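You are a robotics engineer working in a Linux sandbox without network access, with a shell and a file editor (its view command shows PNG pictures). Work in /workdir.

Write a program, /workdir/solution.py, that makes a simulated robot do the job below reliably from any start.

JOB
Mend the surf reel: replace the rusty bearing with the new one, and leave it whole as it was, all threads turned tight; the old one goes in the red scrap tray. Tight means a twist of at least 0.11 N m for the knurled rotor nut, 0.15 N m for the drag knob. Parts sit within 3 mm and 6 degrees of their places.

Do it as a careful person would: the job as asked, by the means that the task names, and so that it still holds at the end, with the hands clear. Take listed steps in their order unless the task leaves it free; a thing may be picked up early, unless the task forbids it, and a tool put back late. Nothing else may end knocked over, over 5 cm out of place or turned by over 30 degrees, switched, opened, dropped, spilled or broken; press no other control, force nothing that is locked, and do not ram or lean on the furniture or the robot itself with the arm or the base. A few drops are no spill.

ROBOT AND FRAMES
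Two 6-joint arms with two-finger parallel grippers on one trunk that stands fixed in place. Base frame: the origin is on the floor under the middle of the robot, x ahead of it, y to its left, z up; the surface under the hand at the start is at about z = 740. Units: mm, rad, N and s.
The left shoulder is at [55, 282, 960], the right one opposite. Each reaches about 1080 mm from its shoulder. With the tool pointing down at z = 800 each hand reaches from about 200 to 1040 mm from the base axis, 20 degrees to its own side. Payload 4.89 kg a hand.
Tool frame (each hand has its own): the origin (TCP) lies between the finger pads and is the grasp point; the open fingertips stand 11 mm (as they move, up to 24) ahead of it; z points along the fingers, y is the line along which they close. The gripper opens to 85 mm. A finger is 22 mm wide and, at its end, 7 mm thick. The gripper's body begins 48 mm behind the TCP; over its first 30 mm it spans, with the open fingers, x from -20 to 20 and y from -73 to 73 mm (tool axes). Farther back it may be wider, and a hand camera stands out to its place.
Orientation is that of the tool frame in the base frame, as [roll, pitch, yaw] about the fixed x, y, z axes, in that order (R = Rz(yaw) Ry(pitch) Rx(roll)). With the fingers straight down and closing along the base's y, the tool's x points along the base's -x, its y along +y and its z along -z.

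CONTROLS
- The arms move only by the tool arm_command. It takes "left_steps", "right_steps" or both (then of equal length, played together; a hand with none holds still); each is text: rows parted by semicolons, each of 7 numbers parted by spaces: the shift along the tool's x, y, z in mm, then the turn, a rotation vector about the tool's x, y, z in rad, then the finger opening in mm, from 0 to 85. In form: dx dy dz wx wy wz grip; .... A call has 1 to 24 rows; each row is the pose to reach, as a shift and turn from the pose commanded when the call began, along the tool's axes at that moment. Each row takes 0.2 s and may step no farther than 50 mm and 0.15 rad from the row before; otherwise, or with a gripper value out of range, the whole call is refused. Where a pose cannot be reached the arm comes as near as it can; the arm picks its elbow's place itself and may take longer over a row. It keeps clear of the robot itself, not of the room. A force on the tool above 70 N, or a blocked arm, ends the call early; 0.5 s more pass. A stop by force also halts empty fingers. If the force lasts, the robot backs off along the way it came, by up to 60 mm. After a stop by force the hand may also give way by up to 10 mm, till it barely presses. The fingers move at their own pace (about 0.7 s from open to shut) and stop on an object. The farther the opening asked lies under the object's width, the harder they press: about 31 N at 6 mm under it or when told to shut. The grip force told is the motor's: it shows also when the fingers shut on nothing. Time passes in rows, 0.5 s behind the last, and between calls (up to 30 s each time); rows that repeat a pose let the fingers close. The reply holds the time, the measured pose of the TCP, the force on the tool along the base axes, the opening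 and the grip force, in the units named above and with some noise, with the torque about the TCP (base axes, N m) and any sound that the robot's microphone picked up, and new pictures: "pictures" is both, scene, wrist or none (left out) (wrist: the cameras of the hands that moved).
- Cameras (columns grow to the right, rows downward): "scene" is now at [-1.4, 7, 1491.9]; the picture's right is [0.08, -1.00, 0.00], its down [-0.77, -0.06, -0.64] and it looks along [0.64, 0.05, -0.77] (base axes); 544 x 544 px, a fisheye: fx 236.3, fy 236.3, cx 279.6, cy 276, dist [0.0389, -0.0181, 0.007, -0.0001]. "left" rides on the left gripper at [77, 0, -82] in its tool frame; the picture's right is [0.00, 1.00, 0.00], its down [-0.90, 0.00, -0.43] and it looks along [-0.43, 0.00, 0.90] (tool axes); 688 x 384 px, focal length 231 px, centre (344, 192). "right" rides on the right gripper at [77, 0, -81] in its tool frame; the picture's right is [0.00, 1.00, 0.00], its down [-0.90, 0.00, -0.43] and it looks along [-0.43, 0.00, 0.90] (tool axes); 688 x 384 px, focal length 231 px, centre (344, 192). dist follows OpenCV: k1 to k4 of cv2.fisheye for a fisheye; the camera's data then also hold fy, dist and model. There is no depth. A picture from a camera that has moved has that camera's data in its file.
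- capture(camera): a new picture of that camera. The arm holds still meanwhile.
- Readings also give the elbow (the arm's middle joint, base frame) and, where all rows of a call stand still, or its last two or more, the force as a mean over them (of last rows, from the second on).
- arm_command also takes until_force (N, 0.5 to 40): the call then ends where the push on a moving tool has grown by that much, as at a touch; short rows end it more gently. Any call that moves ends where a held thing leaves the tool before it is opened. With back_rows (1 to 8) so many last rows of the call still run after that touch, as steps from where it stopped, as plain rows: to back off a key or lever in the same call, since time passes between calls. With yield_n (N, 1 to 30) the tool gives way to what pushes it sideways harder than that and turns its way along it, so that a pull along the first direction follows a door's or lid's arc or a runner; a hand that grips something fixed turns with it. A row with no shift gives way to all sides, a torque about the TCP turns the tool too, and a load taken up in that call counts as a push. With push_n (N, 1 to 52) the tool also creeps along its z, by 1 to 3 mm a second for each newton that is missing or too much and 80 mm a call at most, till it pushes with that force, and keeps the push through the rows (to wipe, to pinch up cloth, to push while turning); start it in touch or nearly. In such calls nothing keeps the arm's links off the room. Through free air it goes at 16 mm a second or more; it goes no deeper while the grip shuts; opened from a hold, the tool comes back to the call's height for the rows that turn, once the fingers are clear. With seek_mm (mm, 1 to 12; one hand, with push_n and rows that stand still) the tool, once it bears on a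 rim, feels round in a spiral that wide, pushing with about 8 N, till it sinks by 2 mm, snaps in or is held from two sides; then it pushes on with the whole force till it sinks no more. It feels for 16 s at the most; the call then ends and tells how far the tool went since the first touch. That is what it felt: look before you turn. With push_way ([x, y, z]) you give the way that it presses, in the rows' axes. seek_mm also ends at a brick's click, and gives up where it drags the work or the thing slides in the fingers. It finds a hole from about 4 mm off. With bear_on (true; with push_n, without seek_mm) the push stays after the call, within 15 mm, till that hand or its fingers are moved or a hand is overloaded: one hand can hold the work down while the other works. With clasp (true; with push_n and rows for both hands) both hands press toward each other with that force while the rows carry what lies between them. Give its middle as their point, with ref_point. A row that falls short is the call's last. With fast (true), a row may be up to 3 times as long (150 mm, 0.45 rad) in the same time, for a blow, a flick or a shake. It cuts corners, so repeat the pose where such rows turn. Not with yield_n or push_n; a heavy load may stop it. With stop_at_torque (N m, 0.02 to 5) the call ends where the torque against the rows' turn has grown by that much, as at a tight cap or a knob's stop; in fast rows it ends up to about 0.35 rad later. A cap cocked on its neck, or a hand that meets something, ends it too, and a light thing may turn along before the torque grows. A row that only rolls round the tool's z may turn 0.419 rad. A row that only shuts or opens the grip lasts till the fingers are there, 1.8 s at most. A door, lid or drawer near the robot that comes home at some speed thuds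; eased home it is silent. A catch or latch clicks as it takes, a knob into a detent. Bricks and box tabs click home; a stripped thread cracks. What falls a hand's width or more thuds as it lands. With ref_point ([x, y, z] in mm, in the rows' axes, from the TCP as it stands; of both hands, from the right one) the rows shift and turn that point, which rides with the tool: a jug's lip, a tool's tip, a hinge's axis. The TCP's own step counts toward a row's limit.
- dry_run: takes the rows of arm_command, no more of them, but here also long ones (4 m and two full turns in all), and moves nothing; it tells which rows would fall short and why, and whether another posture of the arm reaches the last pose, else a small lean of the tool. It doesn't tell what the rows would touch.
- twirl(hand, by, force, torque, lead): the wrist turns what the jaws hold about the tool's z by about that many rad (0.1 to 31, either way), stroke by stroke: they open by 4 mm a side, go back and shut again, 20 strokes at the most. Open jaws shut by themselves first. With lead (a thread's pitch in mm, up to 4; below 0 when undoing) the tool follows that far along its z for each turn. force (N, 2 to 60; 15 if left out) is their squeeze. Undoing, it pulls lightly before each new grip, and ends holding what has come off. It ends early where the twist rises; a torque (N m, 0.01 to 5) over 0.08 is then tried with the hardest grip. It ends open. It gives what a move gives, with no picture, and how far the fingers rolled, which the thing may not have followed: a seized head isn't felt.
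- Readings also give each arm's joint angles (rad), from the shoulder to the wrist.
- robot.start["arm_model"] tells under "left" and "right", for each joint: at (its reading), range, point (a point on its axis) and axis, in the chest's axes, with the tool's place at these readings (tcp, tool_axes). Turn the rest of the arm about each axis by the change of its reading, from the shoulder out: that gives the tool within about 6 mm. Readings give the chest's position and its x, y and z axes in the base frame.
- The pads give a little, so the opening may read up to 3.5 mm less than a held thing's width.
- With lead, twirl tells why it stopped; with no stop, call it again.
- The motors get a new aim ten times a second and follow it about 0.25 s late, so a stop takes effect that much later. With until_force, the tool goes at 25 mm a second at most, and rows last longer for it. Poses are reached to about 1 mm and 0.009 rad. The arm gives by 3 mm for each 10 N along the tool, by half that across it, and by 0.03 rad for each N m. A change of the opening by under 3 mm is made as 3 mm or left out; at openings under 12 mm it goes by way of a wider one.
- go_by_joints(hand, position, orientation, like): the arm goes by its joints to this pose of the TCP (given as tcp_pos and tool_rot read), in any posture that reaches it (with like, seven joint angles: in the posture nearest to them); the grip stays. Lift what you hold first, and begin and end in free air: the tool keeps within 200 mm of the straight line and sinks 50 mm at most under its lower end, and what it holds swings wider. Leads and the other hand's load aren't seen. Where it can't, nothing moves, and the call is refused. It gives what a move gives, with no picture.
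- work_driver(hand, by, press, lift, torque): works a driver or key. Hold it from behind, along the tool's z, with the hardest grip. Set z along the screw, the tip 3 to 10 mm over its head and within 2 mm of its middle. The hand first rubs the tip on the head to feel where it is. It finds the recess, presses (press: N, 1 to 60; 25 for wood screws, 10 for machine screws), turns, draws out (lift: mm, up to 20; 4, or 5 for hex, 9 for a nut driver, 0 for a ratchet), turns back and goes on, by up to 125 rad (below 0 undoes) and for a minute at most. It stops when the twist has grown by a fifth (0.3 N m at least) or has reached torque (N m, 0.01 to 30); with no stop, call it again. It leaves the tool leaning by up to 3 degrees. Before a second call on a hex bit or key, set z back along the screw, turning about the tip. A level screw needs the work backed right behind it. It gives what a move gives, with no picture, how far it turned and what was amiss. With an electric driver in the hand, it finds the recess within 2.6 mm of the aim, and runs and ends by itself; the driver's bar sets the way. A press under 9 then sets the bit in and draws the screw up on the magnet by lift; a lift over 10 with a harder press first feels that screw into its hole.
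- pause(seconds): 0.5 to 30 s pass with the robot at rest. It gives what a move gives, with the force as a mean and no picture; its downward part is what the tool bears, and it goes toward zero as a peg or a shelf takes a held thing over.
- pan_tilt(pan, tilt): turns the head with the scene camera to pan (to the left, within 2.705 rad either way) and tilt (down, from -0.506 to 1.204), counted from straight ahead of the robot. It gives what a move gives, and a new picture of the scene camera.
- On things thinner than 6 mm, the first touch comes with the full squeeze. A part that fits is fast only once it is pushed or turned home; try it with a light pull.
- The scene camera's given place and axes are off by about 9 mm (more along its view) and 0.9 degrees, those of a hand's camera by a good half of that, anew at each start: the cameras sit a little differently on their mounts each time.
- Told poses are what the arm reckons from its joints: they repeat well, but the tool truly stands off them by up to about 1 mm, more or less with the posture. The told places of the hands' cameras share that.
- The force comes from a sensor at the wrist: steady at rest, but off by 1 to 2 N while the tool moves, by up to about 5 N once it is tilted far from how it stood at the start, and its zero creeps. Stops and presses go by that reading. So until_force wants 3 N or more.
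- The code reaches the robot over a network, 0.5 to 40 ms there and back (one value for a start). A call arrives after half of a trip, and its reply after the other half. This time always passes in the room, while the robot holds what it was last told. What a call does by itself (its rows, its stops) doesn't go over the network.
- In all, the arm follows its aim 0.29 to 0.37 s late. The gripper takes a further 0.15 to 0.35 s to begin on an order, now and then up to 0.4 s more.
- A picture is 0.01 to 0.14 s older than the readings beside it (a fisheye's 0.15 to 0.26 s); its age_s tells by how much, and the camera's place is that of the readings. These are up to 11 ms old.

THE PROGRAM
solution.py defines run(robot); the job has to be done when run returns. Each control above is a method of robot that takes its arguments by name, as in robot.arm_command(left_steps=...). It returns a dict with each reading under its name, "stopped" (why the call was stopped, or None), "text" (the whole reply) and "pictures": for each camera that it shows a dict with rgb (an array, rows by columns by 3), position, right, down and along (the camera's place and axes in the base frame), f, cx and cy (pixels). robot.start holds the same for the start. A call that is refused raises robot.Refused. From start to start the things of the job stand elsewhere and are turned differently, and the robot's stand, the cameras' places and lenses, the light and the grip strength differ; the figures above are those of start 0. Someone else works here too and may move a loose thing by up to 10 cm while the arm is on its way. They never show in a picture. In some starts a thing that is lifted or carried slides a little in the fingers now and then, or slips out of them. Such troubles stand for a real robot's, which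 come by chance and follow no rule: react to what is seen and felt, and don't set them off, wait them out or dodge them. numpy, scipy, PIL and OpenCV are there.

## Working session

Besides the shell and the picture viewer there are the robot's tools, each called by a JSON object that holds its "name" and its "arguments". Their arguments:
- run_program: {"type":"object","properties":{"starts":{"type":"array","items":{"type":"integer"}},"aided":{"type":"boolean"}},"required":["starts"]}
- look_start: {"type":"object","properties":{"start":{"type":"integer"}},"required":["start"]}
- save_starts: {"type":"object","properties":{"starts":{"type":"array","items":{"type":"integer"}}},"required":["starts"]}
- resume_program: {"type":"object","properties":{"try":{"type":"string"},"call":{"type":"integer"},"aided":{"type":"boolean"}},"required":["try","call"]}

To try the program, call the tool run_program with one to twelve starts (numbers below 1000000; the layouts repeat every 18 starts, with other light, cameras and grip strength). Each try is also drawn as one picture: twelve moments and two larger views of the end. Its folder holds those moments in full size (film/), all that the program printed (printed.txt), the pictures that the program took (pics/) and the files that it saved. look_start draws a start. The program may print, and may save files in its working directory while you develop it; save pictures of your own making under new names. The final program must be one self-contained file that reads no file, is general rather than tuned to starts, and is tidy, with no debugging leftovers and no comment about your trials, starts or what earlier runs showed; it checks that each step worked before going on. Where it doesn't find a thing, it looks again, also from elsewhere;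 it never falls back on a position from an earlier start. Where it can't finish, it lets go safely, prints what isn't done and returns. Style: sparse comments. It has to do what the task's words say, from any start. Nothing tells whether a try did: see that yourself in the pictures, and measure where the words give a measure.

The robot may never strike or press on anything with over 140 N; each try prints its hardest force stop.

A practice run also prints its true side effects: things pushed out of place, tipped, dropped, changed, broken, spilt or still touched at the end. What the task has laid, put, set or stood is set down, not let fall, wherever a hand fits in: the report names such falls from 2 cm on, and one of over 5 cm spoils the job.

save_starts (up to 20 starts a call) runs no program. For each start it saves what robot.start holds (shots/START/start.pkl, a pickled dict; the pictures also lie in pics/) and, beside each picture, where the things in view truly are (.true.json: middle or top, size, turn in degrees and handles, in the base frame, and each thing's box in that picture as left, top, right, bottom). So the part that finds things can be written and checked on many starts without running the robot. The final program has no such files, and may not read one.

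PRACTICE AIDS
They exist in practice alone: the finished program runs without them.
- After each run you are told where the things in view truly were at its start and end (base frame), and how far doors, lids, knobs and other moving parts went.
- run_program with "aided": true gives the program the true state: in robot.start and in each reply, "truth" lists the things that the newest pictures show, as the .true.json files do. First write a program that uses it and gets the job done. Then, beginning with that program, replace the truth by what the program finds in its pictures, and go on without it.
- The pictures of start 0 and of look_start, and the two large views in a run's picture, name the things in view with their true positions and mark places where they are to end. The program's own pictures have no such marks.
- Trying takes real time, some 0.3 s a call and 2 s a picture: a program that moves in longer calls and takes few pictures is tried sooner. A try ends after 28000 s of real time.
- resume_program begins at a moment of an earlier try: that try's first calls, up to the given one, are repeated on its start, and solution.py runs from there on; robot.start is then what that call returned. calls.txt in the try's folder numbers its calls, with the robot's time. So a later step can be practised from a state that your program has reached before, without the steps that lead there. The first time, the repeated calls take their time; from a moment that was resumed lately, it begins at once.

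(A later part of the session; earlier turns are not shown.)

```bash
cd /workdir && sed -n 420,800p dev/main.py
```

```text
class Bench:
    def __init__(self):
        self.poses, self.fixed = {}, []
        self.plain = self.bounds = None

    def chart(self, views):
        """Finds the table's colour and edges and the leaflet that leans behind the reel."""
        xy = grid([50, 0], [450, 650], 4)
        tints = [view.sample(xy, 0) for view in views]
        self.plain = np.median(tints[0][(np.linalg.norm(xy, axis=2) < 170) & (xy[..., 0] < 60)], axis=0)
        plain = np.any([self.is_plain(tint) for tint in tints], axis=0).astype('u1')
        top = xy[largest_blob(cv2.morphologyEx(plain, cv2.MORPH_OPEN, np.ones((9, 9), 'u1')))]
        self.bounds = low, high = np.percentile(top, [0.3, 99.7], axis=0)
        self.fixed = [*REEL_BODY, block((high[0], high[0] + 10), (low[1], high[1]), (0, 400))]
        paper = np.any([(tint - self.plain > [0.0, 0.2, -0.1]).all(2) for tint in tints], axis=0)
        paper = xy[largest_blob(paper & self.on_table(xy, 20) & (xy[..., 0] > 60))]
        if len(paper) > 300:
            front = paper[:, 0].min() - 3
            foot = paper[paper[:, 0] < front + 45, 1]
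            sides = foot.min() - 5, foot.max() + 5
            self.fixed.append(Solid(np.array([[front + x, y, z] for y in sides
                                              for x, z in ((0, 0), (165, 0), (120, 290), (165, 290))])))
        for part in (*STACK, OLD):
            self.put_on_shaft(part, part.seat)

    def is_plain(self, tint):
        return (np.abs(tint - self.plain) < [0.7, 0.14, 0.07]).all(-1)

    def on_table(self, xy, margin=0.0):
        return ((xy > self.bounds[0] + margin) & (xy < self.bounds[1] - margin)).all(-1)

    def put_on_shaft(self, part, foot):
        self.poses[part] = turned(), np.array([0.0, 0.0, foot])

    def on_shaft(self, part):
        return part in self.poses and not self.poses[part][1][:2].any()

    def in_tray(self, xy):
        if TRAY not in self.poses:
            return False
        turn, place = self.poses[TRAY]
        return (np.abs((xy - place[:2]) @ turn[:2, :2]) < [52, 42]).all(-1)

    def floor(self, xy):
        return TRAY_FLOOR if self.in_tray(xy) else 0.0

    def skins(self, *without):
        return [solid.skin for solid in self.fixed] + [
            solid.skin @ turn.T + place for thing, (turn, place) in self.poses.items() if thing not in without
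            for solid in thing.solids]

    def cloud(self, *without):
        points = np.concatenate([np.zeros((0, 3)), *self.skins(*without)])
        return points[points[:, 2] > TRAY_FLOOR + 0.5]

    def hidden(self, view, thing, aside):
        """The pixels that show something other than that thing or the table, which may be widened by aside."""
        rows, columns = view.tint.shape[:2]
        xy = view.on_plane(np.stack(np.meshgrid(np.arange(columns), np.arange(rows)), -1), 0)
        mask = (~self.on_table(xy, np.array([0, -aside]))).astype('u1')
        tray = [self.poses[TRAY]] if TRAY in self.poses and thing is not TRAY else []
        walls = [solid.skin @ turn.T + place for turn, place in tray for solid in TRAY.solids[thing is not SPACER:]]
        for points in (*self.skins(thing, TRAY), *walls, *view.hand):
            points = points[(points - view.place) @ view.axes[:, 2] > 10]
            if len(points):
                fill(mask, view.project(points), 1)
        return cv2.dilate(mask, np.ones((5, 5), 'u1')) > 0

    def stain(self, view, thing, hidden):
        """The pixels that have the thing's colours, judged against the table round them."""
        tint = cv2.GaussianBlur(view.tint, (0, 0), 0.6)
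        tint -= self.plain + smooth(tint - self.plain, self.is_plain(tint) & ~hidden, 16)
        detail = tint[..., :1] - smooth(tint[..., :1], ~hidden, 2.4)
        looks = np.dstack([tint, np.sqrt(smooth(detail ** 2, ~hidden, 1.5))])
        return np.any([((looks > low) & (looks < high)).all(2) for low, high in thing.shades], axis=0) & ~hidden

    def spot(self, view, thing, least=0.16, aside=0.0):
        """Notes the thing's pose if this picture shows it, and tells whether it does."""
        hidden = self.hidden(view, thing, aside)
        stain = self.stain(view, thing, hidden)
        closed = cv2.morphologyEx(stain.astype('u1'), cv2.MORPH_CLOSE, np.ones((5, 5), 'u1'))
        _, _, stats, centres = cv2.connectedComponentsWithStats(closed)
        blobs = []
        for pixel, area in zip(centres[1:], stats[1:, cv2.CC_STAT_AREA]):
            xy = view.on_plane(pixel, thing.height / 2)
            outline = cv2.convexHull(view.project(thing.corners + [*xy, 0]).astype('f4'))
            size = area / cv2.contourArea(outline)
            if 0.08 < size < 3 and area > 8:
                blobs.append((abs(np.log(size / 0.8)), xy))
        fits = [Patch(view, thing, xy, hidden, stain).fit(xy, 0 if thing is TRAY else self.floor(xy))
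                for _, xy in sorted(blobs, key=lambda blob: blob[0])[:4]]
        self.fits = fits
        fits = [(match * share, pose) for pose, match, share in fits if match * share > least and share > 0.5]
        if fits:
            self.poses[thing] = max(fits, key=lambda fit: fit[0])[1]
        return bool(fits)

    def review(self, view):
        for thing in list(self.poses):
            if not self.on_shaft(thing):
                self.spot(view, thing, least=0.35)

    def free_places(self, part, barred):
        """Where to lay a part down, the best first: near, apart from the others and not beyond them."""
        places = grid([-30, -30], [150, 330], 15).reshape(-1, 2)
        places = places[self.on_table(places, 55 + part.radius)]
        cloud = self.cloud(part)
        room = cKDTree(cloud[:, :2]).query(places)[0] - part.radius
        cost = np.linalg.norm(places - [-30, -140], axis=1) + 8 * np.maximum(0, 48 - room) + 1000 * (room < 20)
        for other, (_, place) in self.poses.items():
            if other is not part and not self.on_shaft(other):
                along = np.clip(places @ place[:2] / ((places ** 2).sum(1) + 1), 0, 1)
                passes = np.linalg.norm(places * along[:, None] - place[:2], axis=1)
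                cost += 3 * np.maximum(0, other.radius + part.radius - passes)
        for xy in barred:
            cost += 1000 * (np.linalg.norm(places - xy, axis=1) < 70)
        return places[np.argsort(cost)[:40:4]]


# ---------------------------------------------------------------- the arm

class Arm:
    """Keeps track of the pose last commanded, since rows count from there."""

    def __init__(self, robot, side):
        self.robot, self.side = robot, side
        self.origin = np.array([0.0, 0.0, TABLE])
        self.grip = OPEN
        self.load = self.grasp = self.held_width = None
        self.read(robot.start)
        self.sync()

    def read(self, reply):
        reading = {name[len(self.side) + 1:]: value for name, value in reply.items() if name.startswith(self.side)}
        self.place = np.array(reading['tcp_pos']) - self.origin
        self.axes = Rot.from_euler('xyz', reading['tool_rot']).as_matrix()
        self.push = reading.get('mean force', reading['ft_force'])[2]
        self.twist = reading['torque'][2]
        self.width = reading['gripper_width']
        self.wrist = reading['joint angles'][6]

    def sync(self):
        yaw, pitch, _ = Rot.from_matrix(self.axes @ facing()).as_euler('ZYX')
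        self.pose, self.aim = np.r_[self.place, wrap(yaw + self.wrist) - self.wrist, -pitch], self.axes

    def shift_origin(self, by):
        self.origin, self.place = self.origin + by, self.place - by
        self.pose[:3] -= by

    def steps(self, rows):
        return {self.side + '_steps': '; '.join(' '.join(f'{value:.5f}' for value in row) for row in rows)}

    def rows(self, poses):
        rows, last = [], np.zeros(3)
        for pose in poses:
            turn = Rot.from_matrix(self.aim.T @ facing(*pose[3:])).as_rotvec()
            if np.linalg.norm(turn - last) > np.pi:
                turn *= 1 - 2 * np.pi / np.linalg.norm(turn)
            rows.append([*(pose[:3] - self.pose[:3]) @ self.aim, *turn, self.grip])
            last = turn
        return rows

    def reaches(self, corners):
        poses = [pose for a, b in zip([self.pose, *corners], corners) for pose in line(a, b, 1000, 0.5)]
        return 'every row is in reach' in self.robot.dry_run(**self.steps(self.rows(poses)))['text']

    def command(self, rows, pose, aim, **options):
        """Plays rows that end at this pose, and tells why they were stopped, if they were."""
        reply = self.robot.arm_command(**self.steps(rows), **options)
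        self.read(reply)
        self.pose, self.aim = np.array(pose, float), aim
        stop = reply['stopped'] or ''
        if TOUCHED in stop:
            self.pose[2] = self.place[2]
        elif stop:
            self.sync()
        elif 'push_n' in options:
            self.pose[2] = self.place[2] - 0.3 * self.push
        if self.load and (LOST in stop or self.width < self.held_width - 4):
            self.load = None
            raise Trouble('it slipped out of the fingers')
        return stop

    def play(self, poses, **options):
        for k in range(0, len(poses), 22):
            some = poses[k:k + 22]
            if stop := self.command(self.rows(some), some[-1], facing(*some[-1][3:]), **options):
                return stop
        return ''

    def spin(self, steps, **options):
        """Plays steps of (depth along the tool, roll about it)."""
        depth, roll = steps[-1]
        return self.command([[0, 0, d, 0, 0, r, self.grip] for d, r in steps],
                            self.pose + [*self.aim[:, 2] * depth, -roll, 0], self.aim @ turned(roll), **options)

    def roll_to(self, wrist):
        steps = ramp(wrist - self.wrist)
        if self.spin(steps + steps[-1:] * 2):
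            raise Trouble('the wrist was stopped')

    def go(self, goal, step=35):
        """A straight move through free air."""
        goal = np.array(goal, float)
        for attempt in range(3):
            stop = self.play(line(self.pose, goal, step) + [goal])
            if stop and LOST not in stop:
                break
            if np.linalg.norm(self.place - goal[:3]) < (3 if attempt else 1.5):
                self.pose[:3] += 0.5 * (self.place - self.pose[:3])
                self.aim = self.aim @ Rot.from_rotvec(
                    0.3 * Rot.from_matrix(self.aim.T @ self.axes).as_rotvec()).as_matrix()
                return
            self.sync()
        raise Trouble('the hand did not get through')

    def creep(self, z, force=4):
        """Goes straight up or down, gently at the end, and tells whether it touched something."""
        goal, near = at_height(self.pose, z), at_height(self.pose, np.clip(self.pose[2], z - 12, z + 12))
        stop = self.play(line(self.pose, near, 4.5) + line(near, goal, 2) + [goal], until_force=force)
        if stop and TOUCHED not in stop:
            raise Trouble('the hand was stopped')
        return bool(stop)

        self.grip = opening
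        self.spin([(0, 0)] * 2)

    def seize(self, part, pose, width, slack=3.5):
        self.set_grip(max(0.0, width - 11))
        if abs(self.width - width) > slack:
            raise Trouble('the fingers did not close on it')
        self.load, self.held_width = part, self.width
        self.grasp = self.aim.T @ pose[0], (pose[1] - self.pose[:3]) @ self.aim

    def release(self, opening):
        self.load = None
        self.set_grip(min(OPEN, opening))

    def let_go(self):
        if self.load or self.width > self.grip + 2:
            self.release(self.width + 12)

    def carried(self, pose):
        axes = facing(*pose[3:])
        return axes @ self.grasp[0], pose[:3] + axes @ self.grasp[1]

    def load_corners(self):
        return self.load.corners @ self.grasp[0].T + self.grasp[1] if self.load else np.zeros((0, 3))

    def boxes(self, opening):
        corners = self.load_corners()
        return np.array([*hand_boxes(opening), *([[corners.min(0), corners.max(0)]] if self.load else [])])

    def lowest(self, pose):
        corners = np.concatenate([self.load_corners(), *map(box_corners, hand_boxes(self.width if self.load else 12))])
        return pose[2] + (corners @ facing(*pose[3:])[2]).min()

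    def clearance(self, poses, opening, cloud):
        low, high = self.boxes(opening).transpose(1, 0, 2)[:, :, None]
        least = ANY
        for pose in poses:
            points = (cloud - pose[:3]) @ facing(*pose[3:])
            least = min(least, (np.maximum(np.maximum(low - points, points - high), 0) ** 2).sum(2).min())
        return np.sqrt(least)

    def shoot(self):
        shot = dict(self.robot.capture(camera=self.side)['pictures'][self.side])
        pieces = [*map(box_corners, hand_boxes(min(self.width, OPEN))[:3]), self.load_corners()]
        return {**shot, 'hand': [corners @ self.axes.T + self.place + self.origin for corners in pieces]}


# ---------------------------------------------------------------- grasps

def hand_at(point, yaw, lean, width, floor, side=0.0, depth=0.0):
    """The pose with the point between the fingertips, or as near to it as the floor lets them."""
    axes = facing(yaw, lean)
    tips = point - axes @ [side, 0, -depth]
    tips[2] = max(tips[2], floor + 1.2 + 11 * abs(np.sin(lean)))
    return np.r_[tips - axes[:, 2] * tip(width), yaw, lean]


def upright_grasp(part, foot, yaw, lean):
    return hand_at(foot + [0, 0, part.bite], yaw, lean, part.width, foot[2], 5 * np.sign(lean))


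def grasps(part, pose, floor):
    """Hand poses to take a loose part with, the best first, and its width between the fingers."""
    turn, foot = pose
    if turn[2, 2] > 0.95:
        own = heading(turn[:, 0])
        yaws = [own, wrap(own + np.pi)] if part is ROTOR else YAWS
        return [upright_grasp(part, foot, yaw, lean) for lean in (0, SLANT, -SLANT) for yaw in yaws], part.width
    if turn[2, 2] < -0.98:
        ways, across = YAWS, turn[:, 1]
    else:
        way = heading(turn[:, 2])
        ways, across = [way, wrap(way + np.pi)][:1 + part.twin], turned(way)[:, 1]
    points = np.concatenate([solid.skin for solid in part.solids])
    span = points[np.abs(points[:, 2] - part.height / 2) < 11] @ turn.T @ across
    point, width = part.middle(pose) + across * (span.max() + span.min()) / 2, np.ptp(span)
    # From either side the hand then leans the other way, which stands the part up.
    leans = (0.4, np.pi), (0.2, np.pi), (-0.8, 0), (0, np.pi), (-0.5, 0), (0, 0)
    return [hand_at(point, wrap(way + flip), lean, width, floor, -4 if flip else 4, 5)
            for lean, flip in leans for way in ways], width


# ---------------------------------------------------------------- the job

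class Job:
    def __init__(self, robot):
        self.robot, self.arm, self.bench = robot, Arm(robot, 'right'), Bench()
        self.failures = Trouble, robot.Refused
        self.mount = np.zeros(6)
        self.barred = []

    def persist(self, step, part):
        for attempt in range(7):
            try:
                if attempt:
                    self.recover(part)
                return step(part)
            except self.failures as trouble:
                print(f'{part.name}: {trouble}')
        raise Trouble(f'gave up on the {part.name}')

    def recover(self, part):
        """Frees the hand after a mishap and looks what has become of things."""
        arm, bench = self.arm, self.bench
        xy = arm.pose[:2].copy()
        at_reel = np.linalg.norm(xy) < 35
        if not arm.load or at_reel and arm.carried(arm.pose)[1][2] < SHAFT - 16:
            arm.let_go()
        self.rise()
        if not arm.load and (at_reel or bench.on_shaft(part)):
            self.feel(part)
        elif not arm.load and part not in bench.poses:
            bench.poses[part] = turned(), np.r_[xy, 0]
        if not bench.on_shaft(part) and self.travel(np.array([-20, 0, 330, 0, 0.0]), None if arm.load else OPEN):
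            bench.review(self.view())
        if arm.load:
            self.park()

    # Moving

    def above(self, pose):
        """The pose, lifted till the hand and its load are over whatever may be there."""
        level = CLEAR
        if np.linalg.norm(pose[:2]) < 45:
            level = 12 + max([SHAFT] + [self.bench.poses[part][1][2] + part.top for part in self.bench.poses
                                        if self.bench.on_shaft(part)])
        return at_height(pose, pose[2] + max(0, level - self.arm.lowest(pose)))

    def rise(self):
        self.arm.go(self.above(self.arm.pose), step=12)

    def route(self, pose, opening):
        """The corners of a clear way up, across and down to above the pose, all in reach, or None."""
        def clear(a, b):
            upright = np.abs((b - a) * [1, 1, 0, 100, 100]).max() < 10
            return upright or all(arm.clearance(line(a, b, 15, 0.2), width, cloud) > 10 for width in widths)

        arm, cloud, goal = self.arm, self.bench.cloud(), self.above(pose)
        widths = [arm.width] if opening is None else [arm.width, opening]
        for shares in ((0, 1), (0, 0.5), (0.5, 1)):
            for z in np.arange(max(arm.pose[2], goal[2]), OVERVIEW + 60, 20):
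                corners = [*(at_height(arm.pose + (goal - arm.pose) * share, z) for share in shares), goal]
                if all(map(clear, [arm.pose, *corners], corners)):
                    if arm.reaches([*corners, pose]):
                        return corners
                    break
        return None

    def travel(self, pose, opening=None):
        arm, corners = self.arm, self.route(pose, opening)
        for corner in corners or ():
            if corner is corners[-1] and opening not in (None, arm.grip):
                arm.set_grip(opening)
            if np.abs((corner - arm.pose) * [1, 1, 1, 100, 100]).max() > 0.5:
                arm.go(corner)
        return bool(corners)
```

```bash
cd /workdir && sed -n 800,1200p dev/main.py; cat dev/tail.py; cat dev/build.sh; cat dev/ed.py
```

```text
        return bool(corners)

    def approach(self, poses, opening=None, target=None):
        """Goes to above the first of these poses that has room and is in reach, and returns it, or None."""
        cloud, width = self.bench.cloud(target), min(OPEN, self.arm.width + 13) if opening is None else opening
        cramped = []
        for pose in poses:
            room = self.arm.clearance([pose + [0, 0, up, 0, 0] for up in range(0, 160, 12)], width, cloud)
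            if room <= 7:
                cramped.append((room, pose))
            elif self.travel(pose, opening):
                return pose
        for room, pose in sorted(cramped, key=lambda entry: -entry[0]):
            if room > 1 and self.travel(pose, opening):
                return pose
        return None

    def over_shaft(self, opening=None, yaw=0.0):
        if not self.travel(np.array([0, 0, SHAFT, yaw, 0.0]), opening):
            raise Trouble('the hand cannot get over the shaft')

    # Finding

    def view(self):
        return View(self.arm.shoot(), self.arm.origin, self.mount)

    def survey(self):
        Arm(self.robot, 'left').go([400, 450, 460, 0, 0])
        for xy in np.array([[600, -100], [600, 100], [600, -300], [500, -100], [700, -200]]):
            with suppress(*self.failures):
                views = self.find_reel(xy - self.arm.origin[:2])
                break
        else:
            raise Trouble('the reel was not found')
        self.bench.chart(views)
        for thing in (TRAY, NEW):
            if not any(self.bench.spot(view, thing, least=0.3) for view in views):
                self.locate(thing)

    def find_reel(self, xy):
        """Puts the origin under the shaft, starting with a look from over xy; returns the wide views."""
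        arm = self.arm
        arm.go([*xy, OVERVIEW, 0, 0])
        shots = [arm.shoot()]
        axis, score = spool_centre(View(shots[0], arm.origin, self.mount), xy, [200, 300])
        if score < 0.3:
            raise Trouble('the reel is not in sight')
        arm.shift_origin([*axis, 0])
        for pose in np.array(LOOKOUTS[:2] + CLOSE_UPS):
            if arm.reaches([pose]):
                arm.go(pose)
                shots.append(arm.shoot())
        self.centre_on_spool(shots)
        top = KNOB.seat + KNOB.height + tip(0)
        arm.go([0, 0, top + 20, 0, 0])
        arm.set_grip(0.0)
        touched, z = arm.creep(top - 8), arm.place[2]
        arm.go([0, 0, top + 20, 0, 0])
        if not touched:
            raise Trouble('the drag knob is not where the pictures put it')
        arm.shift_origin([0, 0, z - top])
        return self.centre_on_spool(shots)[:3]

    def centre_on_spool(self, shots):
        axis, self.mount = calibrate([View(shot, self.arm.origin, self.mount) for shot in shots])
        self.arm.shift_origin([*axis, 0])
        return [View(shot, self.arm.origin, self.mount) for shot in shots]

    def look_at(self, thing):
        """Measures a loose thing from close by, following it if it has moved, and tells whether it is there."""
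        def blocked(pose):
            sight = pose[:3] + facing(*pose[3:]) @ CAMERA - middle
            along = np.clip(over @ sight / (sight @ sight), 0, 1)
            return round(max(0, 22 - np.linalg.norm(over - along[:, None] * sight, axis=1).min()) / 5)

        bench = self.bench
        for _ in range(4):
            middle = thing.middle(bench.poses[thing])
            cloud = bench.cloud(thing)
            over = cloud[cloud[:, 2] > 2 * middle[2] + 3] - middle
            poses = [np.r_[middle - facing(yaw, lean)[:, 2] * (away + thing.top / 2), yaw, lean]
                     for away, lean in ((100, 0), (150, 0), (110, 0.4), (220, 0)) for yaw in YAWS]
            if self.approach(sorted(poses, key=blocked), OPEN, thing) is None:
                return False
            if not bench.spot(self.view(), thing, aside=0 if bench.on_table(middle[:2], 40) else 350):
                return False
            if np.linalg.norm(thing.middle(bench.poses[thing]) - middle) < 15:
                return True
        return False

    def locate(self, thing):
        bench = self.bench
        if bench.on_shaft(thing) or thing in bench.poses and self.look_at(thing):
            return
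        for aside, pose in product((0, 350), np.array(LOOKOUTS)):
            bench.poses.pop(thing, None)
            if self.travel(pose, OPEN):
                view = self.view()
                bench.review(view)
                if bench.spot(view, thing, aside=aside) and self.look_at(thing):
                    return
        bench.poses.pop(thing, None)
        raise Trouble(f'the {thing.name} is nowhere in sight')

    def feel(self, part):
        """Finds with the fingertips how high the part sits on the shaft, and tells whether it is seated."""
        arm, bench, reach = self.arm, self.bench, part.height + tip(part.feeler)
        if not bench.on_shaft(part):
            bench.put_on_shaft(part, SHAFT)
        self.over_shaft(part.feeler)
        found = arm.creep(part.seat + reach - 3)
        foot = arm.place[2] - reach
        del bench.poses[part]
        if found and foot > part.seat - 2.5:
            bench.put_on_shaft(part, foot)
        self.rise()
        return found and abs(foot - part.seat) < 1.5

    # Handling on the table

    def pick(self, part):
        arm, bench = self.arm, self.bench
        poses, width = grasps(part, bench.poses[part], bench.floor(part.middle(bench.poses[part])[:2]))
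        pose = self.approach(poses, min(OPEN, width + 13), part)
        if pose is None or arm.creep(pose[2], force=7):
            raise Trouble('the fingers did not get round it')
        arm.seize(part, bench.poses[part], width, 3.5 if width == part.width else 8)
        del bench.poses[part]
        self.rise()

    def bring(self, places):
        """Carries the load to above the first of these places that will do; returns the pose that stands it there."""
        arm, part = self.arm, self.arm.load
        ups = [arm.grasp[0][:, 2] * sign for sign in (1, -1)[:1 + part.twin]]
        lean = min((np.arctan2(-up[0], -up[2]) for up in ups), key=lambda lean: abs(lean - np.mean(LEANS)))
        hands = [np.array([0, 0, 0, yaw, np.clip(lean, *LEANS)]) for yaw in YAWS]
        if part is ROTOR:
            hands.sort(key=lambda hand: abs(heading(arm.carried(hand)[0][:, 0])))
        shifts = [np.r_[part.middle(arm.carried(hand))[:2], arm.lowest(hand), 0, 0] for hand in hands]
        pose = self.approach([hand - shift + [*xy, self.bench.floor(xy), 0, 0]
                              for xy in places for hand, shift in zip(hands, shifts)])
        if pose is None:
            raise Trouble('there is no room to set it down')
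        return pose

    def set_down(self, pose):
        arm, bench, part = self.arm, self.bench, self.arm.load
        xy, yaw = part.middle(arm.carried(pose))[:2], heading(arm.carried(pose)[0][:, 0])
        arm.creep(pose[2] - 6)
        if arm.place[2] > pose[2] + 5:
            self.barred.append(xy)
            raise Trouble('something lay in the way')
        arm.let_go()
        bench.poses[part] = part.resting(np.r_[xy, yaw, 0, 0], bench.floor(xy))
        self.rise()

    def park(self):
        self.set_down(self.bring(self.bench.free_places(self.arm.load, self.barred)))

    def fetch(self, part):
        """Takes a loose part up, setting it down in between till it is held square."""
        for _ in range(5):
            self.pick(part)
            square = np.diag(facing() @ self.arm.grasp[0]) > 0.99
            if square[2] and (square[0] or part is not ROTOR):
                return
            self.park()
            self.locate(part)
        raise Trouble('it does not stand upright')

    # Handling on the shaft

    def grip_on_shaft(self, part, lean=0.0):
        arm, pose = self.arm, self.bench.poses[part]
        hand = upright_grasp(part, pose[1], 0.0, lean)
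        if not self.travel(hand, part.spread) or arm.creep(hand[2], force=7):
            raise Trouble('the fingers did not get round it')
        arm.seize(part, pose, part.width)

    def regrip(self, part, wrist, foot):
        """Lets go, turns the wrist and grips again; returns the push and twist that were read in between."""
        arm = self.arm
        arm.release(part.spread)
        arm.play([np.array([0, 0, foot + part.hold, arm.pose[3], 0])])
        arm.roll_to(wrist)
        idle = arm.push, arm.twist
        arm.seize(part, (turned(), np.array([0, 0, foot])), part.width)
        return idle

    def unscrew(self, part):
        arm, foot = self.arm, self.bench.poses[part][1][2]
        for _ in range(10):
            idle, _ = self.regrip(part, STROKE, foot)
            if arm.spin([(-1.2, 0), *ramp(-2 * STROKE, -1.2), *[(-3, -2 * STROKE)] * 3]):
                raise Trouble('it would not turn')
            if arm.push - idle > -2.5 and not arm.creep(arm.pose[2] + 8, force=6):
                return
            foot = min(foot + STROKE / np.pi, part.seat + THREAD)
        raise Trouble('it did not come loose')

    def screw(self, part, foot):
        arm = self.arm
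        left = (foot - part.seat) * 2 * np.pi
        for _ in range(16):
            step, before = 0.41 if left > 12 else 0.14, arm.wrist
            stop = arm.spin(ramp(min(STROKE - arm.wrist, 23 * step), 1.0, step), stop_at_torque=0.08)
            left -= arm.wrist - before
            seated = stop and left < 8
            _, idle = self.regrip(part, -0.5 if seated else -STROKE, part.seat + max(0, left / 2 / np.pi - 0.3))
            if seated and self.tighten(part, idle):
                return
        raise Trouble('it did not get tight')

    def tighten(self, part, idle):
        twists = []
        for _ in range(14):
            self.arm.spin([(0, 0.08)] * 2)
            twists.append(self.arm.twist - idle)
            if len(twists) >= 4 and np.mean(twists[-2:]) >= part.torque:
                return True
        return False

    def wring_off(self, part):
        """Works a tight bearing up off its seat, twisting it to and fro."""
        swing = 0.135 * np.array([1, 2, 3, 4, 3, 2, 1, 0, -1, -2, -3, -4, -3, -2, -1, 0])
        for foot in np.arange(self.bench.poses[part][1][2], COLLAR + 8, len(swing) / 3):
            poses = [upright_grasp(part, np.array([0, 0, foot + k / 3]), yaw, SLANT) for k, yaw in enumerate(swing, 1)]
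            if self.arm.play(poses):
                raise Trouble('it would not come off')

    def pull(self, part):
        self.grip_on_shaft(part, SLANT if part is OLD else 0.0)
        if part is OLD:
            self.wring_off(part)
        elif part.torque:
            self.unscrew(part)
        del self.bench.poses[part]
        self.rise()

    def slide_on(self, part):
        """Lowers the held part over the shaft, feeling for the way at each ledge; returns where its foot rests."""
        def foot():
            return arm.place[2] - part.hold

        arm = self.arm
        rest = PINION - 8 if part is NEW else part.seat + THREAD * bool(part.torque)
        for _ in range(6):
            arm.creep(rest + part.hold - 4)
            if foot() < rest + 1.5:
                return rest
            if part is not NEW or foot() > COLLAR - 4:
                if SETTLED in arm.spin([(0, 0)] * 2, push_n=10, seek_mm=3) and foot() < rest + 3.5:
                    return rest
            if part is NEW and foot() < COLLAR - 1:
                arm.spin([(0, 0.3 * k) for k in (*range(1, 4), *range(4, -4, -1), *range(-4, 1))], push_n=14)
                if foot() < PINION - 4:
                    return foot()
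        raise Trouble('it did not go onto the shaft')

    def press_home(self, part, foot):
        arm, reach = self.arm, part.height + tip(part.feeler)
        self.over_shaft(part.feeler)
        arm.creep(foot + reach - 8)
        for force in (45, 52):
            if arm.place[2] > part.seat + reach + 1:
                arm.spin([(0, 0)] * 14, push_n=force)
        self.rise()

    # The steps

    def take_off(self, part):
        self.locate(part)
        if self.bench.on_shaft(part):
            self.pull(part)
            self.park()

    def scrap(self, part):
        arm, bench = self.arm, self.bench
        self.locate(TRAY)
        self.locate(part)
        if bench.on_shaft(part):
            self.pull(part)
        else:
            self.pick(part)
        for _ in range(3):
            turn, place = bench.poses[TRAY]
            pose = self.bring([place[:2] + turn[:2, 0] * along for along in (0, 22, -22)])
            if not bench.spot(self.view(), TRAY):
                raise Trouble('the tray is gone')
            if np.linalg.norm(bench.poses[TRAY][1] - place) < 15:
                bench.poses[TRAY] = turn, place
                break
        self.set_down(pose)
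        self.locate(part)
        if not bench.in_tray(part.middle(bench.poses[part])[:2]):
            raise Trouble('it is not in the tray')

    def put_on(self, part):
        arm, bench = self.arm, self.bench
        self.locate(part)
        foot = bench.poses[part][1][2]
        if not bench.on_shaft(part):
            self.fetch(part)
            own = heading(arm.carried(np.zeros(5))[0][:, 0])
            self.over_shaft(yaw=wrap(2 * (KNOB_START - own)) / 2 if part is KNOB else 0.0)
            foot = SHAFT
        elif part is not NEW or foot > PINION - 4:
            self.grip_on_shaft(part)
        if arm.load:
            if foot > part.seat + THREAD - 0.5 or not part.torque:
                foot = self.slide_on(part)
            if part.torque:
                self.screw(part, foot)
            arm.release(part.spread)
            bench.put_on_shaft(part, foot)
            self.rise()
        if part is NEW:
            self.press_home(part, foot)
        if not self.feel(part):
            raise Trouble('it is not seated')

    def withdraw(self):
        arm = self.arm
        for _ in range(3):
            with suppress(*self.failures):
                if arm.load:
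                    self.recover(arm.load)
                arm.let_go()
                return arm.go(at_height(arm.pose, max(arm.pose[2], 300)), step=20)


def run(robot):
    job = Job(robot)
    plan = [*((job.take_off, part) for part in STACK), (job.scrap, OLD),
            *((job.put_on, part) for part in (NEW, *reversed(STACK)))]
    try:
        job.survey()
        while plan:
            job.persist(*plan[0])
            del plan[0]
        print('The reel is mended.')
    except job.failures as trouble:
        print(f'Stopped, {trouble}. Not done:',
              ', '.join(f'{step.__name__.replace("_", " ")} the {part.name}' for step, part in plan))
    job.withdraw()


# ======================= development wrapper
import pickle as _pk, traceback as _tb, builtins as _bi
np.set_printoptions(suppress=True, precision=2, linewidth=220)
_log = open('log.txt', 'w')
_TRUTH = {}
_NAMES = {KNOB: 'drag knob', SPOOL: 'reel spool', SPACER: 'spool spacer', RATCHET: 'click ratchet', NUT: 'knurled rotor nut', ROTOR: 'rotor', OLD: 'rusty bearing', NEW: 'new bearing', TRAY: 'scrap tray'}
_S = dict(depth=0, calls=0, job=None, shots=0, spots=[])
def L(*a):
    _bi.print('  ' * _S['depth'], *a, sep=' ', file=_log, flush=True)
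def print(*a):
    L('!!!', *a); _bi.print(*a)
def _short(s):
    s = s or ''
    for k, v in ((TOUCHED, 'TOUCH'), ('torque grew', 'TORQ'), ('sank and bears', 'SANK'), (LOST, 'LOST')):
        if k in s: return v
    return s[:160]
def _true(part):
    t = _TRUTH.get(_NAMES.get(part)); o = _S['job'].arm.origin
    if not t: return ''
    return 'TRUE %s yaw %s tilt %s foot %s' % (np.array((t.get('centre') or t.get('top'))[:2]) - o[:2], t.get('yaw'), t.get('tilt'), np.array(t.get('foot_top_z', [0, 0])) - 740)
class _Robot:
    def __init__(self, robot):
        self.r, self.start, self.Refused = robot, robot.start, robot.Refused
    def __getattr__(self, name):
        def call(**kw):
            try:
                r = getattr(self.r, name)(**kw)
            except self.Refused as e:
                L('REFUSED', name, kw, e); raise
            _S['calls'] += 1
            _TRUTH.update({t['name']: t for t in r.get('truth', [])})
            if name == 'capture': _S['shots'] += 1
            if name == 'dry_run' and 'every row is in reach' not in r['text']: L('dry', r['text'][:150].replace('\n', ' '))
            if name == 'arm_command' and 'right_steps' in kw:
                o = _S['job'].arm.origin; rows = kw['right_steps'].split(';')
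                L('#%d t%.0f n%d g%.0f' % (_S['calls'], r['t'], len(rows), float(rows[-1].split()[-1])), {k: v for k, v in kw.items() if k != 'right_steps'} or '', np.array(r['right_tcp_pos']) - o, 'j%.2f' % r['right_joint angles'][6], 'F', r.get('right_mean force', r['right_ft_force']), 'T%.2f' % r['right_torque'][2], 'w', r['right_gripper_width'], _short(r['stopped']), r.get('heard') or '')
            return r
        return call
def _trace(cls, name, truth=False):
    f = getattr(cls, name)
    def g(self, *a, **k):
        L('>', name, *[x.name for x in a if isinstance(x, Thing)]); _S['depth'] += 1
        try:
            r = f(self, *a, **k)
            if r is not None and name != 'centre_on_spool': L('=', r)
            if truth and a: (t := _true(a[0])) and L(t)
            return r
        finally:
            _S['depth'] -= 1
    g.__name__ = name
    setattr(cls, name, g)
for _n in 'recover look_at feel pick unscrew screw wring_off slide_on press_home take_off scrap put_on'.split(): _trace(Job, _n, True)
for _n in 'bring set_down withdraw survey'.split(): _trace(Job, _n)
_spot = Bench.spot
def _spot2(self, view, thing, **k):
    job = _S['job']
    _S['spots'].append((view.index, thing.name, job.arm.origin.copy(), job.mount.copy(), {t.name: p for t, p in self.poses.items()}, view.hand, k))
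    _pk.dump((_S['spots'], [s.corners for s in self.fixed], self.plain, self.bounds), open('spots.pkl', 'wb'))
    r = _spot(self, view, thing, **k)
    L('spot', len(_S['spots']) - 1, 'pic', view.index, thing.name, r, *['(%s yaw %.0f tilt %.0f m%.2f s%.2f)' % (thing.middle(p)[:2], np.degrees(heading(p[0][:, 0])), np.degrees(np.arccos(min(1, p[0][2, 2]))), m, sh) for p, m, sh in self.fits if m > 0.05], _true(thing))
    return r
Bench.spot = _spot2
_shoot = Arm.shoot
def _shoot2(self):
    s = _shoot(self); s['index'] = _S['shots']; return s
Arm.shoot = _shoot2
_vinit = View.__init__
def _vinit2(self, shot, *a):
    _vinit(self, shot, *a); self.index = shot['index']
View.__init__ = _vinit2
_jinit = Job.__init__
def _jinit2(self, robot):
    _jinit(self, robot); _S['job'] = self
Job.__init__ = _jinit2
_centre = Job.centre_on_spool
def _centre2(self, shots):
    r = _centre(self, shots); L('origin', self.arm.origin, 'mount', self.mount * [1, 1, 1, 57, 57, 57], _true(KNOB)); return r
Job.centre_on_spool = _centre2
_run = run
def run(robot):
    try:
        _run(_Robot(robot))
    except Exception:
        L(_tb.format_exc()); _bi.print(_tb.format_exc()[-600:])
#!/bin/sh
cd /workdir && cat dev/main.py dev/tail.py $1 > solution.py && python -m pyflakes dev/main.py 2>/dev/null; python -c "import ast;ast.parse(open('/workdir/solution.py').read())"
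P='/workdir/dev/main.py'
s=open(P).read()
def rep(a,b):
    global s
    assert s.count(a)==1,(s.count(a),a)
    s=s.replace(a,b)
def between(a,b,new):
    global s
    i=s.index(a); j=s.index(b,i)
    s=s[:i]+new+s[j:]
def save(): open(P,'w').write(s)
```

```bash
cd /workdir && ls runs | tail -20; ls runs/030_start103; grep -n '!!!' runs/030_start103/log.txt
```

```text
022_start7
023_start3
024_start3
025_start3
026_start3
027_start3
028_start3
029_start0
030_start101
030_start102
030_start103
030_start104
030_start105
030_start106
030_start107
030_start108
030_start109
030_start110
030_start111
030_start112
calls.txt
film
film.png
log.txt
pics
printed.txt
solution.py
spots.pkl
437: !!! spool: the hand was stopped
442: !!! spool: the hand was stopped
445: !!! spool: the hand did not get through
539: !!! spool: the spool is nowhere in sight
635: !!! spool: the spool is nowhere in sight
732: !!! spool: the spool is nowhere in sight
828: !!! spool: the spool is nowhere in sight
829: !!! Stopped, gave up on the spool. Not done: put on the spool, put on the drag knob
```

```bash
cd /workdir && grep -n '!!!' runs/030_start104/log.txt runs/030_start105/log.txt runs/030_start106/log.txt runs/030_start107/log.txt runs/030_start108/log.txt runs/030_start102/log.txt
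```

```text
runs/030_start104/log.txt:162: !!! rotor nut: it slipped out of the fingers
runs/030_start104/log.txt:301: !!! rotor nut: the rotor nut is nowhere in sight
runs/030_start104/log.txt:441: !!! rotor nut: the rotor nut is nowhere in sight
runs/030_start104/log.txt:587: !!! rotor nut: the rotor nut is nowhere in sight
runs/030_start104/log.txt:727: !!! rotor nut: the rotor nut is nowhere in sight
runs/030_start104/log.txt:868: !!! rotor nut: the rotor nut is nowhere in sight
runs/030_start104/log.txt:1007: !!! rotor nut: the rotor nut is nowhere in sight
runs/030_start104/log.txt:1008: !!! Stopped, gave up on the rotor nut. Not done: take off the rotor nut, take off the rotor, scrap the rusty bearing, put on the new bearing, put on the rotor, put on the rotor nut, put on the click ratchet, put on the spacer, put on the spool, put on the drag knob
runs/030_start105/log.txt:77: !!! spool: it slipped out of the fingers
runs/030_start105/log.txt:91: !!! spool: the fingers did not close on it
runs/030_start105/log.txt:103: !!! spool: the fingers did not close on it
runs/030_start105/log.txt:115: !!! spool: the fingers did not close on it
runs/030_start105/log.txt:127: !!! spool: the fingers did not close on it
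runs/030_start105/log.txt:139: !!! spool: the fingers did not close on it
runs/030_start105/log.txt:151: !!! spool: the fingers did not close on it
runs/030_start105/log.txt:152: !!! Stopped, gave up on the spool. Not done: take off the spool, take off the spacer, take off the click ratchet, take off the rotor nut, take off the rotor, scrap the rusty bearing, put on the new bearing, put on the rotor, put on the rotor nut, put on the click ratchet, put on the spacer, put on the spool, put on the drag knob
runs/030_start106/log.txt:235: !!! new bearing: the fingers did not close on it
runs/030_start106/log.txt:476: !!! spacer: the hand was stopped
runs/030_start106/log.txt:608: !!! The reel is mended.
runs/030_start107/log.txt:284: !!! rotor: it did not go onto the shaft
runs/030_start107/log.txt:549: !!! The reel is mended.
runs/030_start108/log.txt:447: !!! spool: the hand was stopped
runs/030_start108/log.txt:452: !!! spool: the hand was stopped
runs/030_start108/log.txt:553: !!! The reel is mended.
runs/030_start102/log.txt:63: !!! drag knob: it slipped out of the fingers
runs/030_start102/log.txt:522: !!! The reel is mended.
```

```bash
cd /workdir && sed -n 405,470p runs/030_start103/log.txt | cut -c1-260
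```

```text
   > feel spacer
     #378 t738 n2 g31  [ -0.07   0.17 206.42] j0.32 F [-0.2, -0.7, -0.2] T-0.02 w 30.8  
     #379 t740 n2 g12  [ -0.07   0.17 206.42] j0.32 F [-0.24, -0.36, -0.21] T-0.02 w 11.6  
     #380 t743 n14 g12 {'until_force': 4} [  0.43   0.27 166.52] j0.32 F [-0.4, 0.3, 1.0] T0.00 w 11.6 TOUCH 
     #381 t744 n5 g12  [  0.13   0.27 206.22] j0.32 F [-0.1, -0.6, -0.4] T-0.03 w 11.6  
     = True
 > put_on spool
   > look_at spool
     #383 t747 n8 g12  [  30.53 -210.03  206.52] j-0.05 F [-0.3, 0.4, 0.8] T-0.01 w 11.6  
     #384 t749 n2 g85  [  30.63 -209.93  206.52] j-0.05 F [-0.13, 0.26, 0.25] T-0.02 w 85.2  
     #385 t750 n3 g85  [  30.83 -210.03  143.22] j-0.05 F [-0.1, 0.0, 0.2] T0.00 w 85.2  
     spot 10 pic 17 spool True ([  30.87 -209.39] yaw 0 tilt 0 m0.51 s1.00) 
     = True
   > pick spool
     #388 t751 n2 g85  [  30.73 -208.73  143.52] j-0.04 F [-0.2, -0.1, 0.2] T0.00 w 85.2  
     #389 t752 n2 g69  [  30.73 -208.73  143.52] j-0.04 F [-0.17, -0.3, 0.11] T0.01 w 69.2  
     #390 t754 n2 g69  [  30.93 -209.03  109.62] j-0.04 F [0.0, -0.1, 0.0] T0.00 w 69.2  
     #391 t758 n17 g69 {'until_force': 7} [  31.23 -209.53   56.42] j-0.04 F [-0.7, -0.2, 0.2] T0.01 w 69.2  
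     #392 t759 n2 g45  [  31.23 -209.53   56.62] j-0.04 F [-0.66, -0.05, 0.55] T0.00 w 55.6  
     #393 t761 n9 g45  [  30.63 -209.53  141.12] j-0.04 F [-0.4, -0.3, -1.4] T-0.04 w 55.6  
   #395 t763 n4 g45  [  31.23 -209.63  238.92] j-0.04 F [-0.6, 0.0, -1.2] T-0.01 w 55.6  
   #396 t765 n8 g45  [ -0.27   0.57 237.92] j0.32 F [-0.5, 0.0, -0.9] T0.00 w 55.6  
   > slide_on spool
     #397 t767 n20 g45 {'until_force': 4} [  0.23   0.17 203.02] j0.32 F [-0.3, 0.1, 1.5] T-0.02 w 55.6 TOUCH 
     #398 t772 n2 g45 {'push_n': 10, 'seek_mm': 3} [  1.23  -1.43 173.92] j0.32 F [-0.66, -0.44, 4.36] T0.00 w 55.6 SANK 
     = 117.0
   #399 t774 n2 g68  [  1.23  -1.43 173.82] j0.32 F [-0.03, 0.0, 0.44] T0.00 w 68.8  
   #400 t775 n4 g68  [  0.83  -1.43 206.72] j0.32 F [-0.2, -0.4, -1.0] T-0.02 w 68.8  
   > feel spool
     #402 t776 n2 g68  [ -0.37  -0.33 206.42] j0.32 F [-0.2, -0.3, -0.9] T-0.02 w 68.8  
     #403 t778 n2 g12  [  0.43  -0.33 206.52] j0.32 F [-0.43, -0.46, -0.32] T-0.02 w 11.6  
     #404 t780 n10 g12 {'until_force': 4} [ -0.17  -0.33 185.72] j0.32 F [-0.4, -0.5, 0.1] T-0.01 w 11.6 stopped in row 10 (right hand): the force on the tool passed its limit at 70 N (the readings are from after the stop); the commanded pose is now the measur
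 !!! spool: the hand was stopped
 > recover spool
   #405 t781 n3 g12  [ -0.37  -0.33 206.72] j0.32 F [-0.1, -0.1, -0.4] T-0.03 w 11.6  
   > feel spool
     #407 t784 n10 g12 {'until_force': 4} [ -0.77  -0.13 186.42] j0.33 F [-0.7, 0.0, 0.5] T0.00 w 11.6 stopped in row 10 (right hand): the force on the tool passed its limit at 70 N (the readings are from after the stop); the commanded pose is now the measured
 !!! spool: the hand was stopped
 > recover spool
   #408 t784 n3 g12  [ -0.27   0.27 187.32] j0.33 F [0.3, -0.2, 0.7] T-0.01 w 11.6 stopped in row 1 (right hand): the force on the tool passed its limit at 70 N (the readings are from after the stop); the commanded pose is now the measured one 
 !!! spool: the hand did not get through
 > recover spool
   #409 t786 n3 g12  [ -0.87   0.07 204.72] j0.33 F [-0.2, -0.2, -0.4] T-0.03 w 11.6  
   #410 t786 n2 g12  [ -0.17  -0.03 206.82] j0.32 F [-0.4, -0.5, -0.4] T-0.03 w 11.6  
   > feel spool
     #412 t789 n10 g12 {'until_force': 4} [  0.13   0.37 185.42] j0.33 F [-3.8, -0.7, 14.0] T-0.02 w 11.6  
     #413 t790 n3 g12  [  0.13   0.07 205.82] j0.33 F [-0.2, -0.2, 0.1] T-0.02 w 11.6  
     = False
   #415 t792 n5 g12  [ -0.17   0.27 329.72] j0.33 F [-0.5, 0.0, -0.1] T-0.02 w 11.6  
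   #416 t793 n2 g12  [-19.97  -0.03 329.52] j0.34 F [-0.1, 0.2, 0.4] T0.00 w 11.6  
   #417 t795 n2 g85  [-19.87  -0.03 329.52] j0.33 F [-0.08, -0.19, 0.13] T0.00 w 84.8  
   spot 11 pic 18 scrap tray True ([ 19.73 200.84] yaw 93 tilt 0 m0.76 s0.89) 
   spot 12 pic 18 drag knob True ([ -29.54 -133.56] yaw 123 tilt 0 m0.61 s1.00) 
   spot 13 pic 18 rusty bearing False ([ 22.48 204.21] yaw 0 tilt 0 m0.19 s1.00) 
 > put_on spool
   #420 t797 n3 g85  [-19.87  -0.13 390.12] j0.33 F [-0.2, 0.1, -0.2] T-0.02 w 84.8  
   #421 t798 n6 g85  [  -0.37 -170.03  389.82] j0.03 F [0.0, 0.2, 0.1] T0.00 w 84.8  
   spot 14 pic 19 scrap tray True ([ 19.34 200.81] yaw 93 tilt 0 m0.75 s0.88) 
   spot 15 pic 19 drag knob True ([ -29.79 -133.41] yaw 129 tilt 0 m0.64 s1.00) 
   spot 16 pic 19 rusty bearing False ([ 20.44 200.96] yaw 72 tilt 90 m0.15 s1.00) 
   spot 17 pic 19 spool False ([55.54 79.88] yaw 45 tilt 90 m0.62 s0.38) 
   #424 t802 n12 g85  [  0.53 200.17 390.22] j0.59 F [-0.3, -0.5, -0.4] T-0.01 w 84.8  
   spot 18 pic 20 scrap tray True ([ 19.23 199.47] yaw 93 tilt 0 m0.83 s0.88) 
   spot 19 pic 20 drag knob True ([ -29.38 -132.99] yaw 119 tilt 0 m0.53 s1.00) 
   spot 20 pic 20 rusty bearing True ([ 22.38 201.05] yaw 0 tilt 0 m0.36 s1.00) 
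   spot 21 pic 20 spool False ([ 55.17 -93.62] yaw -34 tilt 90 m0.56 s0.38) 
```

```bash
cd /workdir && sed -n 430,470p runs/030_start108/log.txt | cut -c1-260; echo; sed -n 462,495p runs/030_start106/log.txt | cut -c1-260
```

```text
     #399 t779 n2 g69  [  30.7  -209.3   143.42] j-0.04 F [0.2, -0.27, -0.25] T-0.02 w 69.2  
     #400 t780 n2 g69  [  30.5  -209.1   109.82] j-0.04 F [0.1, 0.2, -0.2] T-0.03 w 69.2  
     #401 t784 n17 g69 {'until_force': 7} [  30.3  -209.     55.92] j-0.04 F [0.0, 0.0, -0.1] T0.01 w 69.2  
     #402 t786 n2 g45  [  30.2  -209.     56.12] j-0.04 F [0.03, -0.36, 0.21] T0.00 w 55.7  
     #403 t788 n9 g45  [  29.8  -209.    141.22] j-0.04 F [0.8, -0.1, -1.6] T-0.02 w 55.7  
   #405 t790 n4 g45  [  30.1  -209.3   238.62] j-0.04 F [0.5, -0.3, -1.2] T-0.02 w 55.7  
   #406 t792 n8 g45  [  0.1    0.7  238.82] j0.33 F [0.2, -0.6, -1.3] T-0.03 w 55.7  
   > slide_on spool
     #407 t795 n20 g45 {'until_force': 4} [ -0.3    0.9  202.62] j0.33 F [0.7, 0.1, 1.4] T0.02 w 55.7 TOUCH 
     #408 t800 n2 g45 {'push_n': 10, 'seek_mm': 3} [  0.7   -1.   173.52] j0.33 F [-0.08, -0.17, 4.54] T-0.01 w 55.7 SANK 
     = 117.0
   #409 t801 n2 g68  [  0.7   -1.   173.52] j0.33 F [0.45, -0.23, 0.19] T0.00 w 68.8  
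   #410 t803 n4 g68  [  0.5   -1.   206.82] j0.33 F [0.5, -0.1, -1.1] T-0.04 w 68.8  
   > feel spool
     #412 t804 n2 g68  [  0.8   -0.1  206.82] j0.33 F [0.4, -0.7, -0.9] T-0.03 w 68.8  
     #413 t806 n2 g12  [  0.8   -0.1  206.82] j0.33 F [0.29, -0.41, -0.91] T-0.04 w 12.4  
     #414 t808 n10 g12 {'until_force': 4} [ -0.1   -0.2  186.42] j0.33 F [0.9, 0.6, -1.0] T-0.01 w 12.4 stopped in row 10 (right hand): the force on the tool passed its limit at 70 N (the readings are from after the stop); the commanded pose is now the measure
 !!! spool: the hand was stopped
 > recover spool
   #415 t810 n3 g12  [  0.1   -0.1  206.02] j0.33 F [0.4, -0.4, -0.6] T-0.01 w 12.4  
   > feel spool
     #417 t812 n10 g12 {'until_force': 4} [  0.2    0.2  185.82] j0.33 F [0.3, -0.1, -0.3] T-0.02 w 12.4 stopped in row 10 (right hand): the force on the tool passed its limit at 70 N (the readings are from after the stop); the commanded pose is now the measur
 !!! spool: the hand was stopped
 > recover spool
   #418 t813 n3 g12  [ -0.1    0.2  206.52] j0.33 F [0.5, -0.1, -0.8] T-0.04 w 12.4  
   > feel spool
     #420 t816 n10 g12 {'until_force': 4} [ -0.4    0.2  185.72] j0.33 F [0.6, -0.2, -0.1] T-0.02 w 12.4 TOUCH 
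     #421 t817 n3 g12  [ -0.4   -0.1  206.52] j0.33 F [0.5, -0.2, -0.7] T-0.01 w 12.4  
     = True
 > put_on spool
   #423 t819 n2 g68  [ -0.4   -0.1  206.52] j0.33 F [0.45, -0.25, -0.86] T0.00 w 68.3  
   #424 t822 n12 g68 {'until_force': 7} [ -0.1    0.2  174.32] j0.33 F [0.4, 0.1, -0.1] T-0.01 w 68.3  
   #425 t823 n2 g45  [  0.    -0.3  173.42] j0.33 F [0.48, -1.34, 0.43] T-0.01 w 55.7  
   > slide_on spool
     #426 t825 n5 g45 {'until_force': 4} [  0.    -0.4  173.42] j0.33 F [0.5, -0.6, 0.5] T0.00 w 55.7 TOUCH 
     = 117.0
   #427 t826 n2 g68  [  0.    -0.4  173.42] j0.33 F [0.38, 0.09, 0.09] T0.00 w 68.8  
   #428 t828 n4 g68  [  0.1   -0.2  206.62] j0.33 F [0.3, 0.0, -1.0] T-0.02 w 68.8  
   > feel spool
     #430 t829 n2 g12  [  0.1   -0.2  206.62] j0.33 F [0.4, 0.01, -1.22] T-0.02 w 11.5  
     #431 t832 n10 g12 {'until_force': 4} [  0.    -0.3  186.02] j0.33 F [0.7, -0.3, 0.1] T-0.02 w 11.5 TOUCH 

     #421 t800 n2 g8  [ -89.17 -179.21   25.42] j0.02 F [0.09, 0.34, 0.24] T0.03 w 18.9  
     #422 t803 n9 g8  [ -90.07 -179.11  110.32] j0.02 F [0.0, 0.6, -0.5] T0.01 w 18.9  
   #424 t804 n4 g8  [ -89.57 -178.91  208.02] j0.02 F [0.3, 0.2, -0.6] T-0.01 w 18.9  
   #425 t806 n7 g8  [  0.03   0.39 206.92] j0.33 F [-0.2, 0.1, -0.1] T0.00 w 18.9  
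   > slide_on spacer
     #426 t808 n16 g8 {'until_force': 4} [  1.03  -0.41 195.62] j0.32 F [0.3, 0.6, -0.6] T0.00 w 18.9 TOUCH 
     #427 t819 n2 g8 {'push_n': 10, 'seek_mm': 3} [  1.13  -1.31 161.32] j0.32 F [0.77, -2.31, 4.56] T-0.01 w 18.9 SANK 
     = 136.0
   #428 t820 n2 g31  [  1.13  -1.41 161.32] j0.32 F [-0.17, 0.85, 0.18] T0.00 w 30.9  
   #429 t822 n5 g31  [  1.33  -1.41 205.92] j0.32 F [0.2, 0.3, -0.4] T0.00 w 30.9  
   > feel spacer
     #431 t823 n2 g31  [  0.13  -0.51 207.12] j0.33 F [0.5, 0.1, -0.5] T0.00 w 30.9  
     #432 t824 n2 g12  [  0.13  -0.51 207.12] j0.33 F [0.41, 0.24, -0.32] T0.01 w 11.7  
     #433 t828 n14 g12 {'until_force': 4} [  0.83  -0.61 166.42] j0.32 F [-0.1, 0.0, 0.9] T0.02 w 11.7 stopped in row 14 (right hand): the force on the tool passed its limit at 70 N (the readings are from after the stop); the commanded pose is now the measured
 !!! spacer: the hand was stopped
 > recover spacer
   #434 t829 n5 g12  [  0.33  -0.41 206.72] j0.32 F [0.0, 0.3, 0.1] T-0.02 w 11.7  
   > feel spacer
     #436 t830 n2 g12  [  0.23   0.49 206.82] j0.33 F [0.0, 0.4, 0.2] T0.00 w 11.7  
     #437 t834 n14 g12 {'until_force': 4} [ -0.47   0.49 166.32] j0.33 F [-0.1, 0.4, 1.0] T0.01 w 11.7 TOUCH 
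     #438 t835 n5 g12  [ -0.37   0.79 206.92] j0.33 F [-0.1, 0.2, -0.3] T0.00 w 11.7  
     = True
 > put_on spacer
   #440 t836 n2 g12  [ -0.37   0.79 206.72] j0.33 F [0.0, 0.3, -0.2] T0.00 w 11.7  
   #441 t838 n2 g31  [ -0.37   0.79 206.72] j0.33 F [-0.07, 0.41, -0.33] T0.00 w 30.9  
   #442 t841 n15 g31 {'until_force': 7} [ -0.07   0.09 160.92] j0.33 F [0.1, 0.0, 0.6] T0.02 w 30.9  
   #443 t843 n2 g8  [ -0.07  -0.31 161.02] j0.33 F [0.22, -1.01, 0.55] T0.02 w 18.9  
   > slide_on spacer
     #444 t844 n4 g8 {'until_force': 4} [ -0.07  -0.41 161.02] j0.32 F [0.5, -0.5, 0.6] T0.02 w 18.9 TOUCH 
     = 136.0
   #445 t846 n2 g31  [ -0.07  -0.41 161.02] j0.32 F [0.28, 0.14, 0.45] T0.03 w 30.9  
   #446 t847 n5 g31  [  0.53  -0.61 206.32] j0.32 F [0.2, 0.1, 0.0] T0.02 w 30.9  
   > feel spacer
     #448 t849 n2 g12  [  0.53  -0.61 206.22] j0.32 F [0.15, -0.05, -0.02] T0.02 w 11.7  
```

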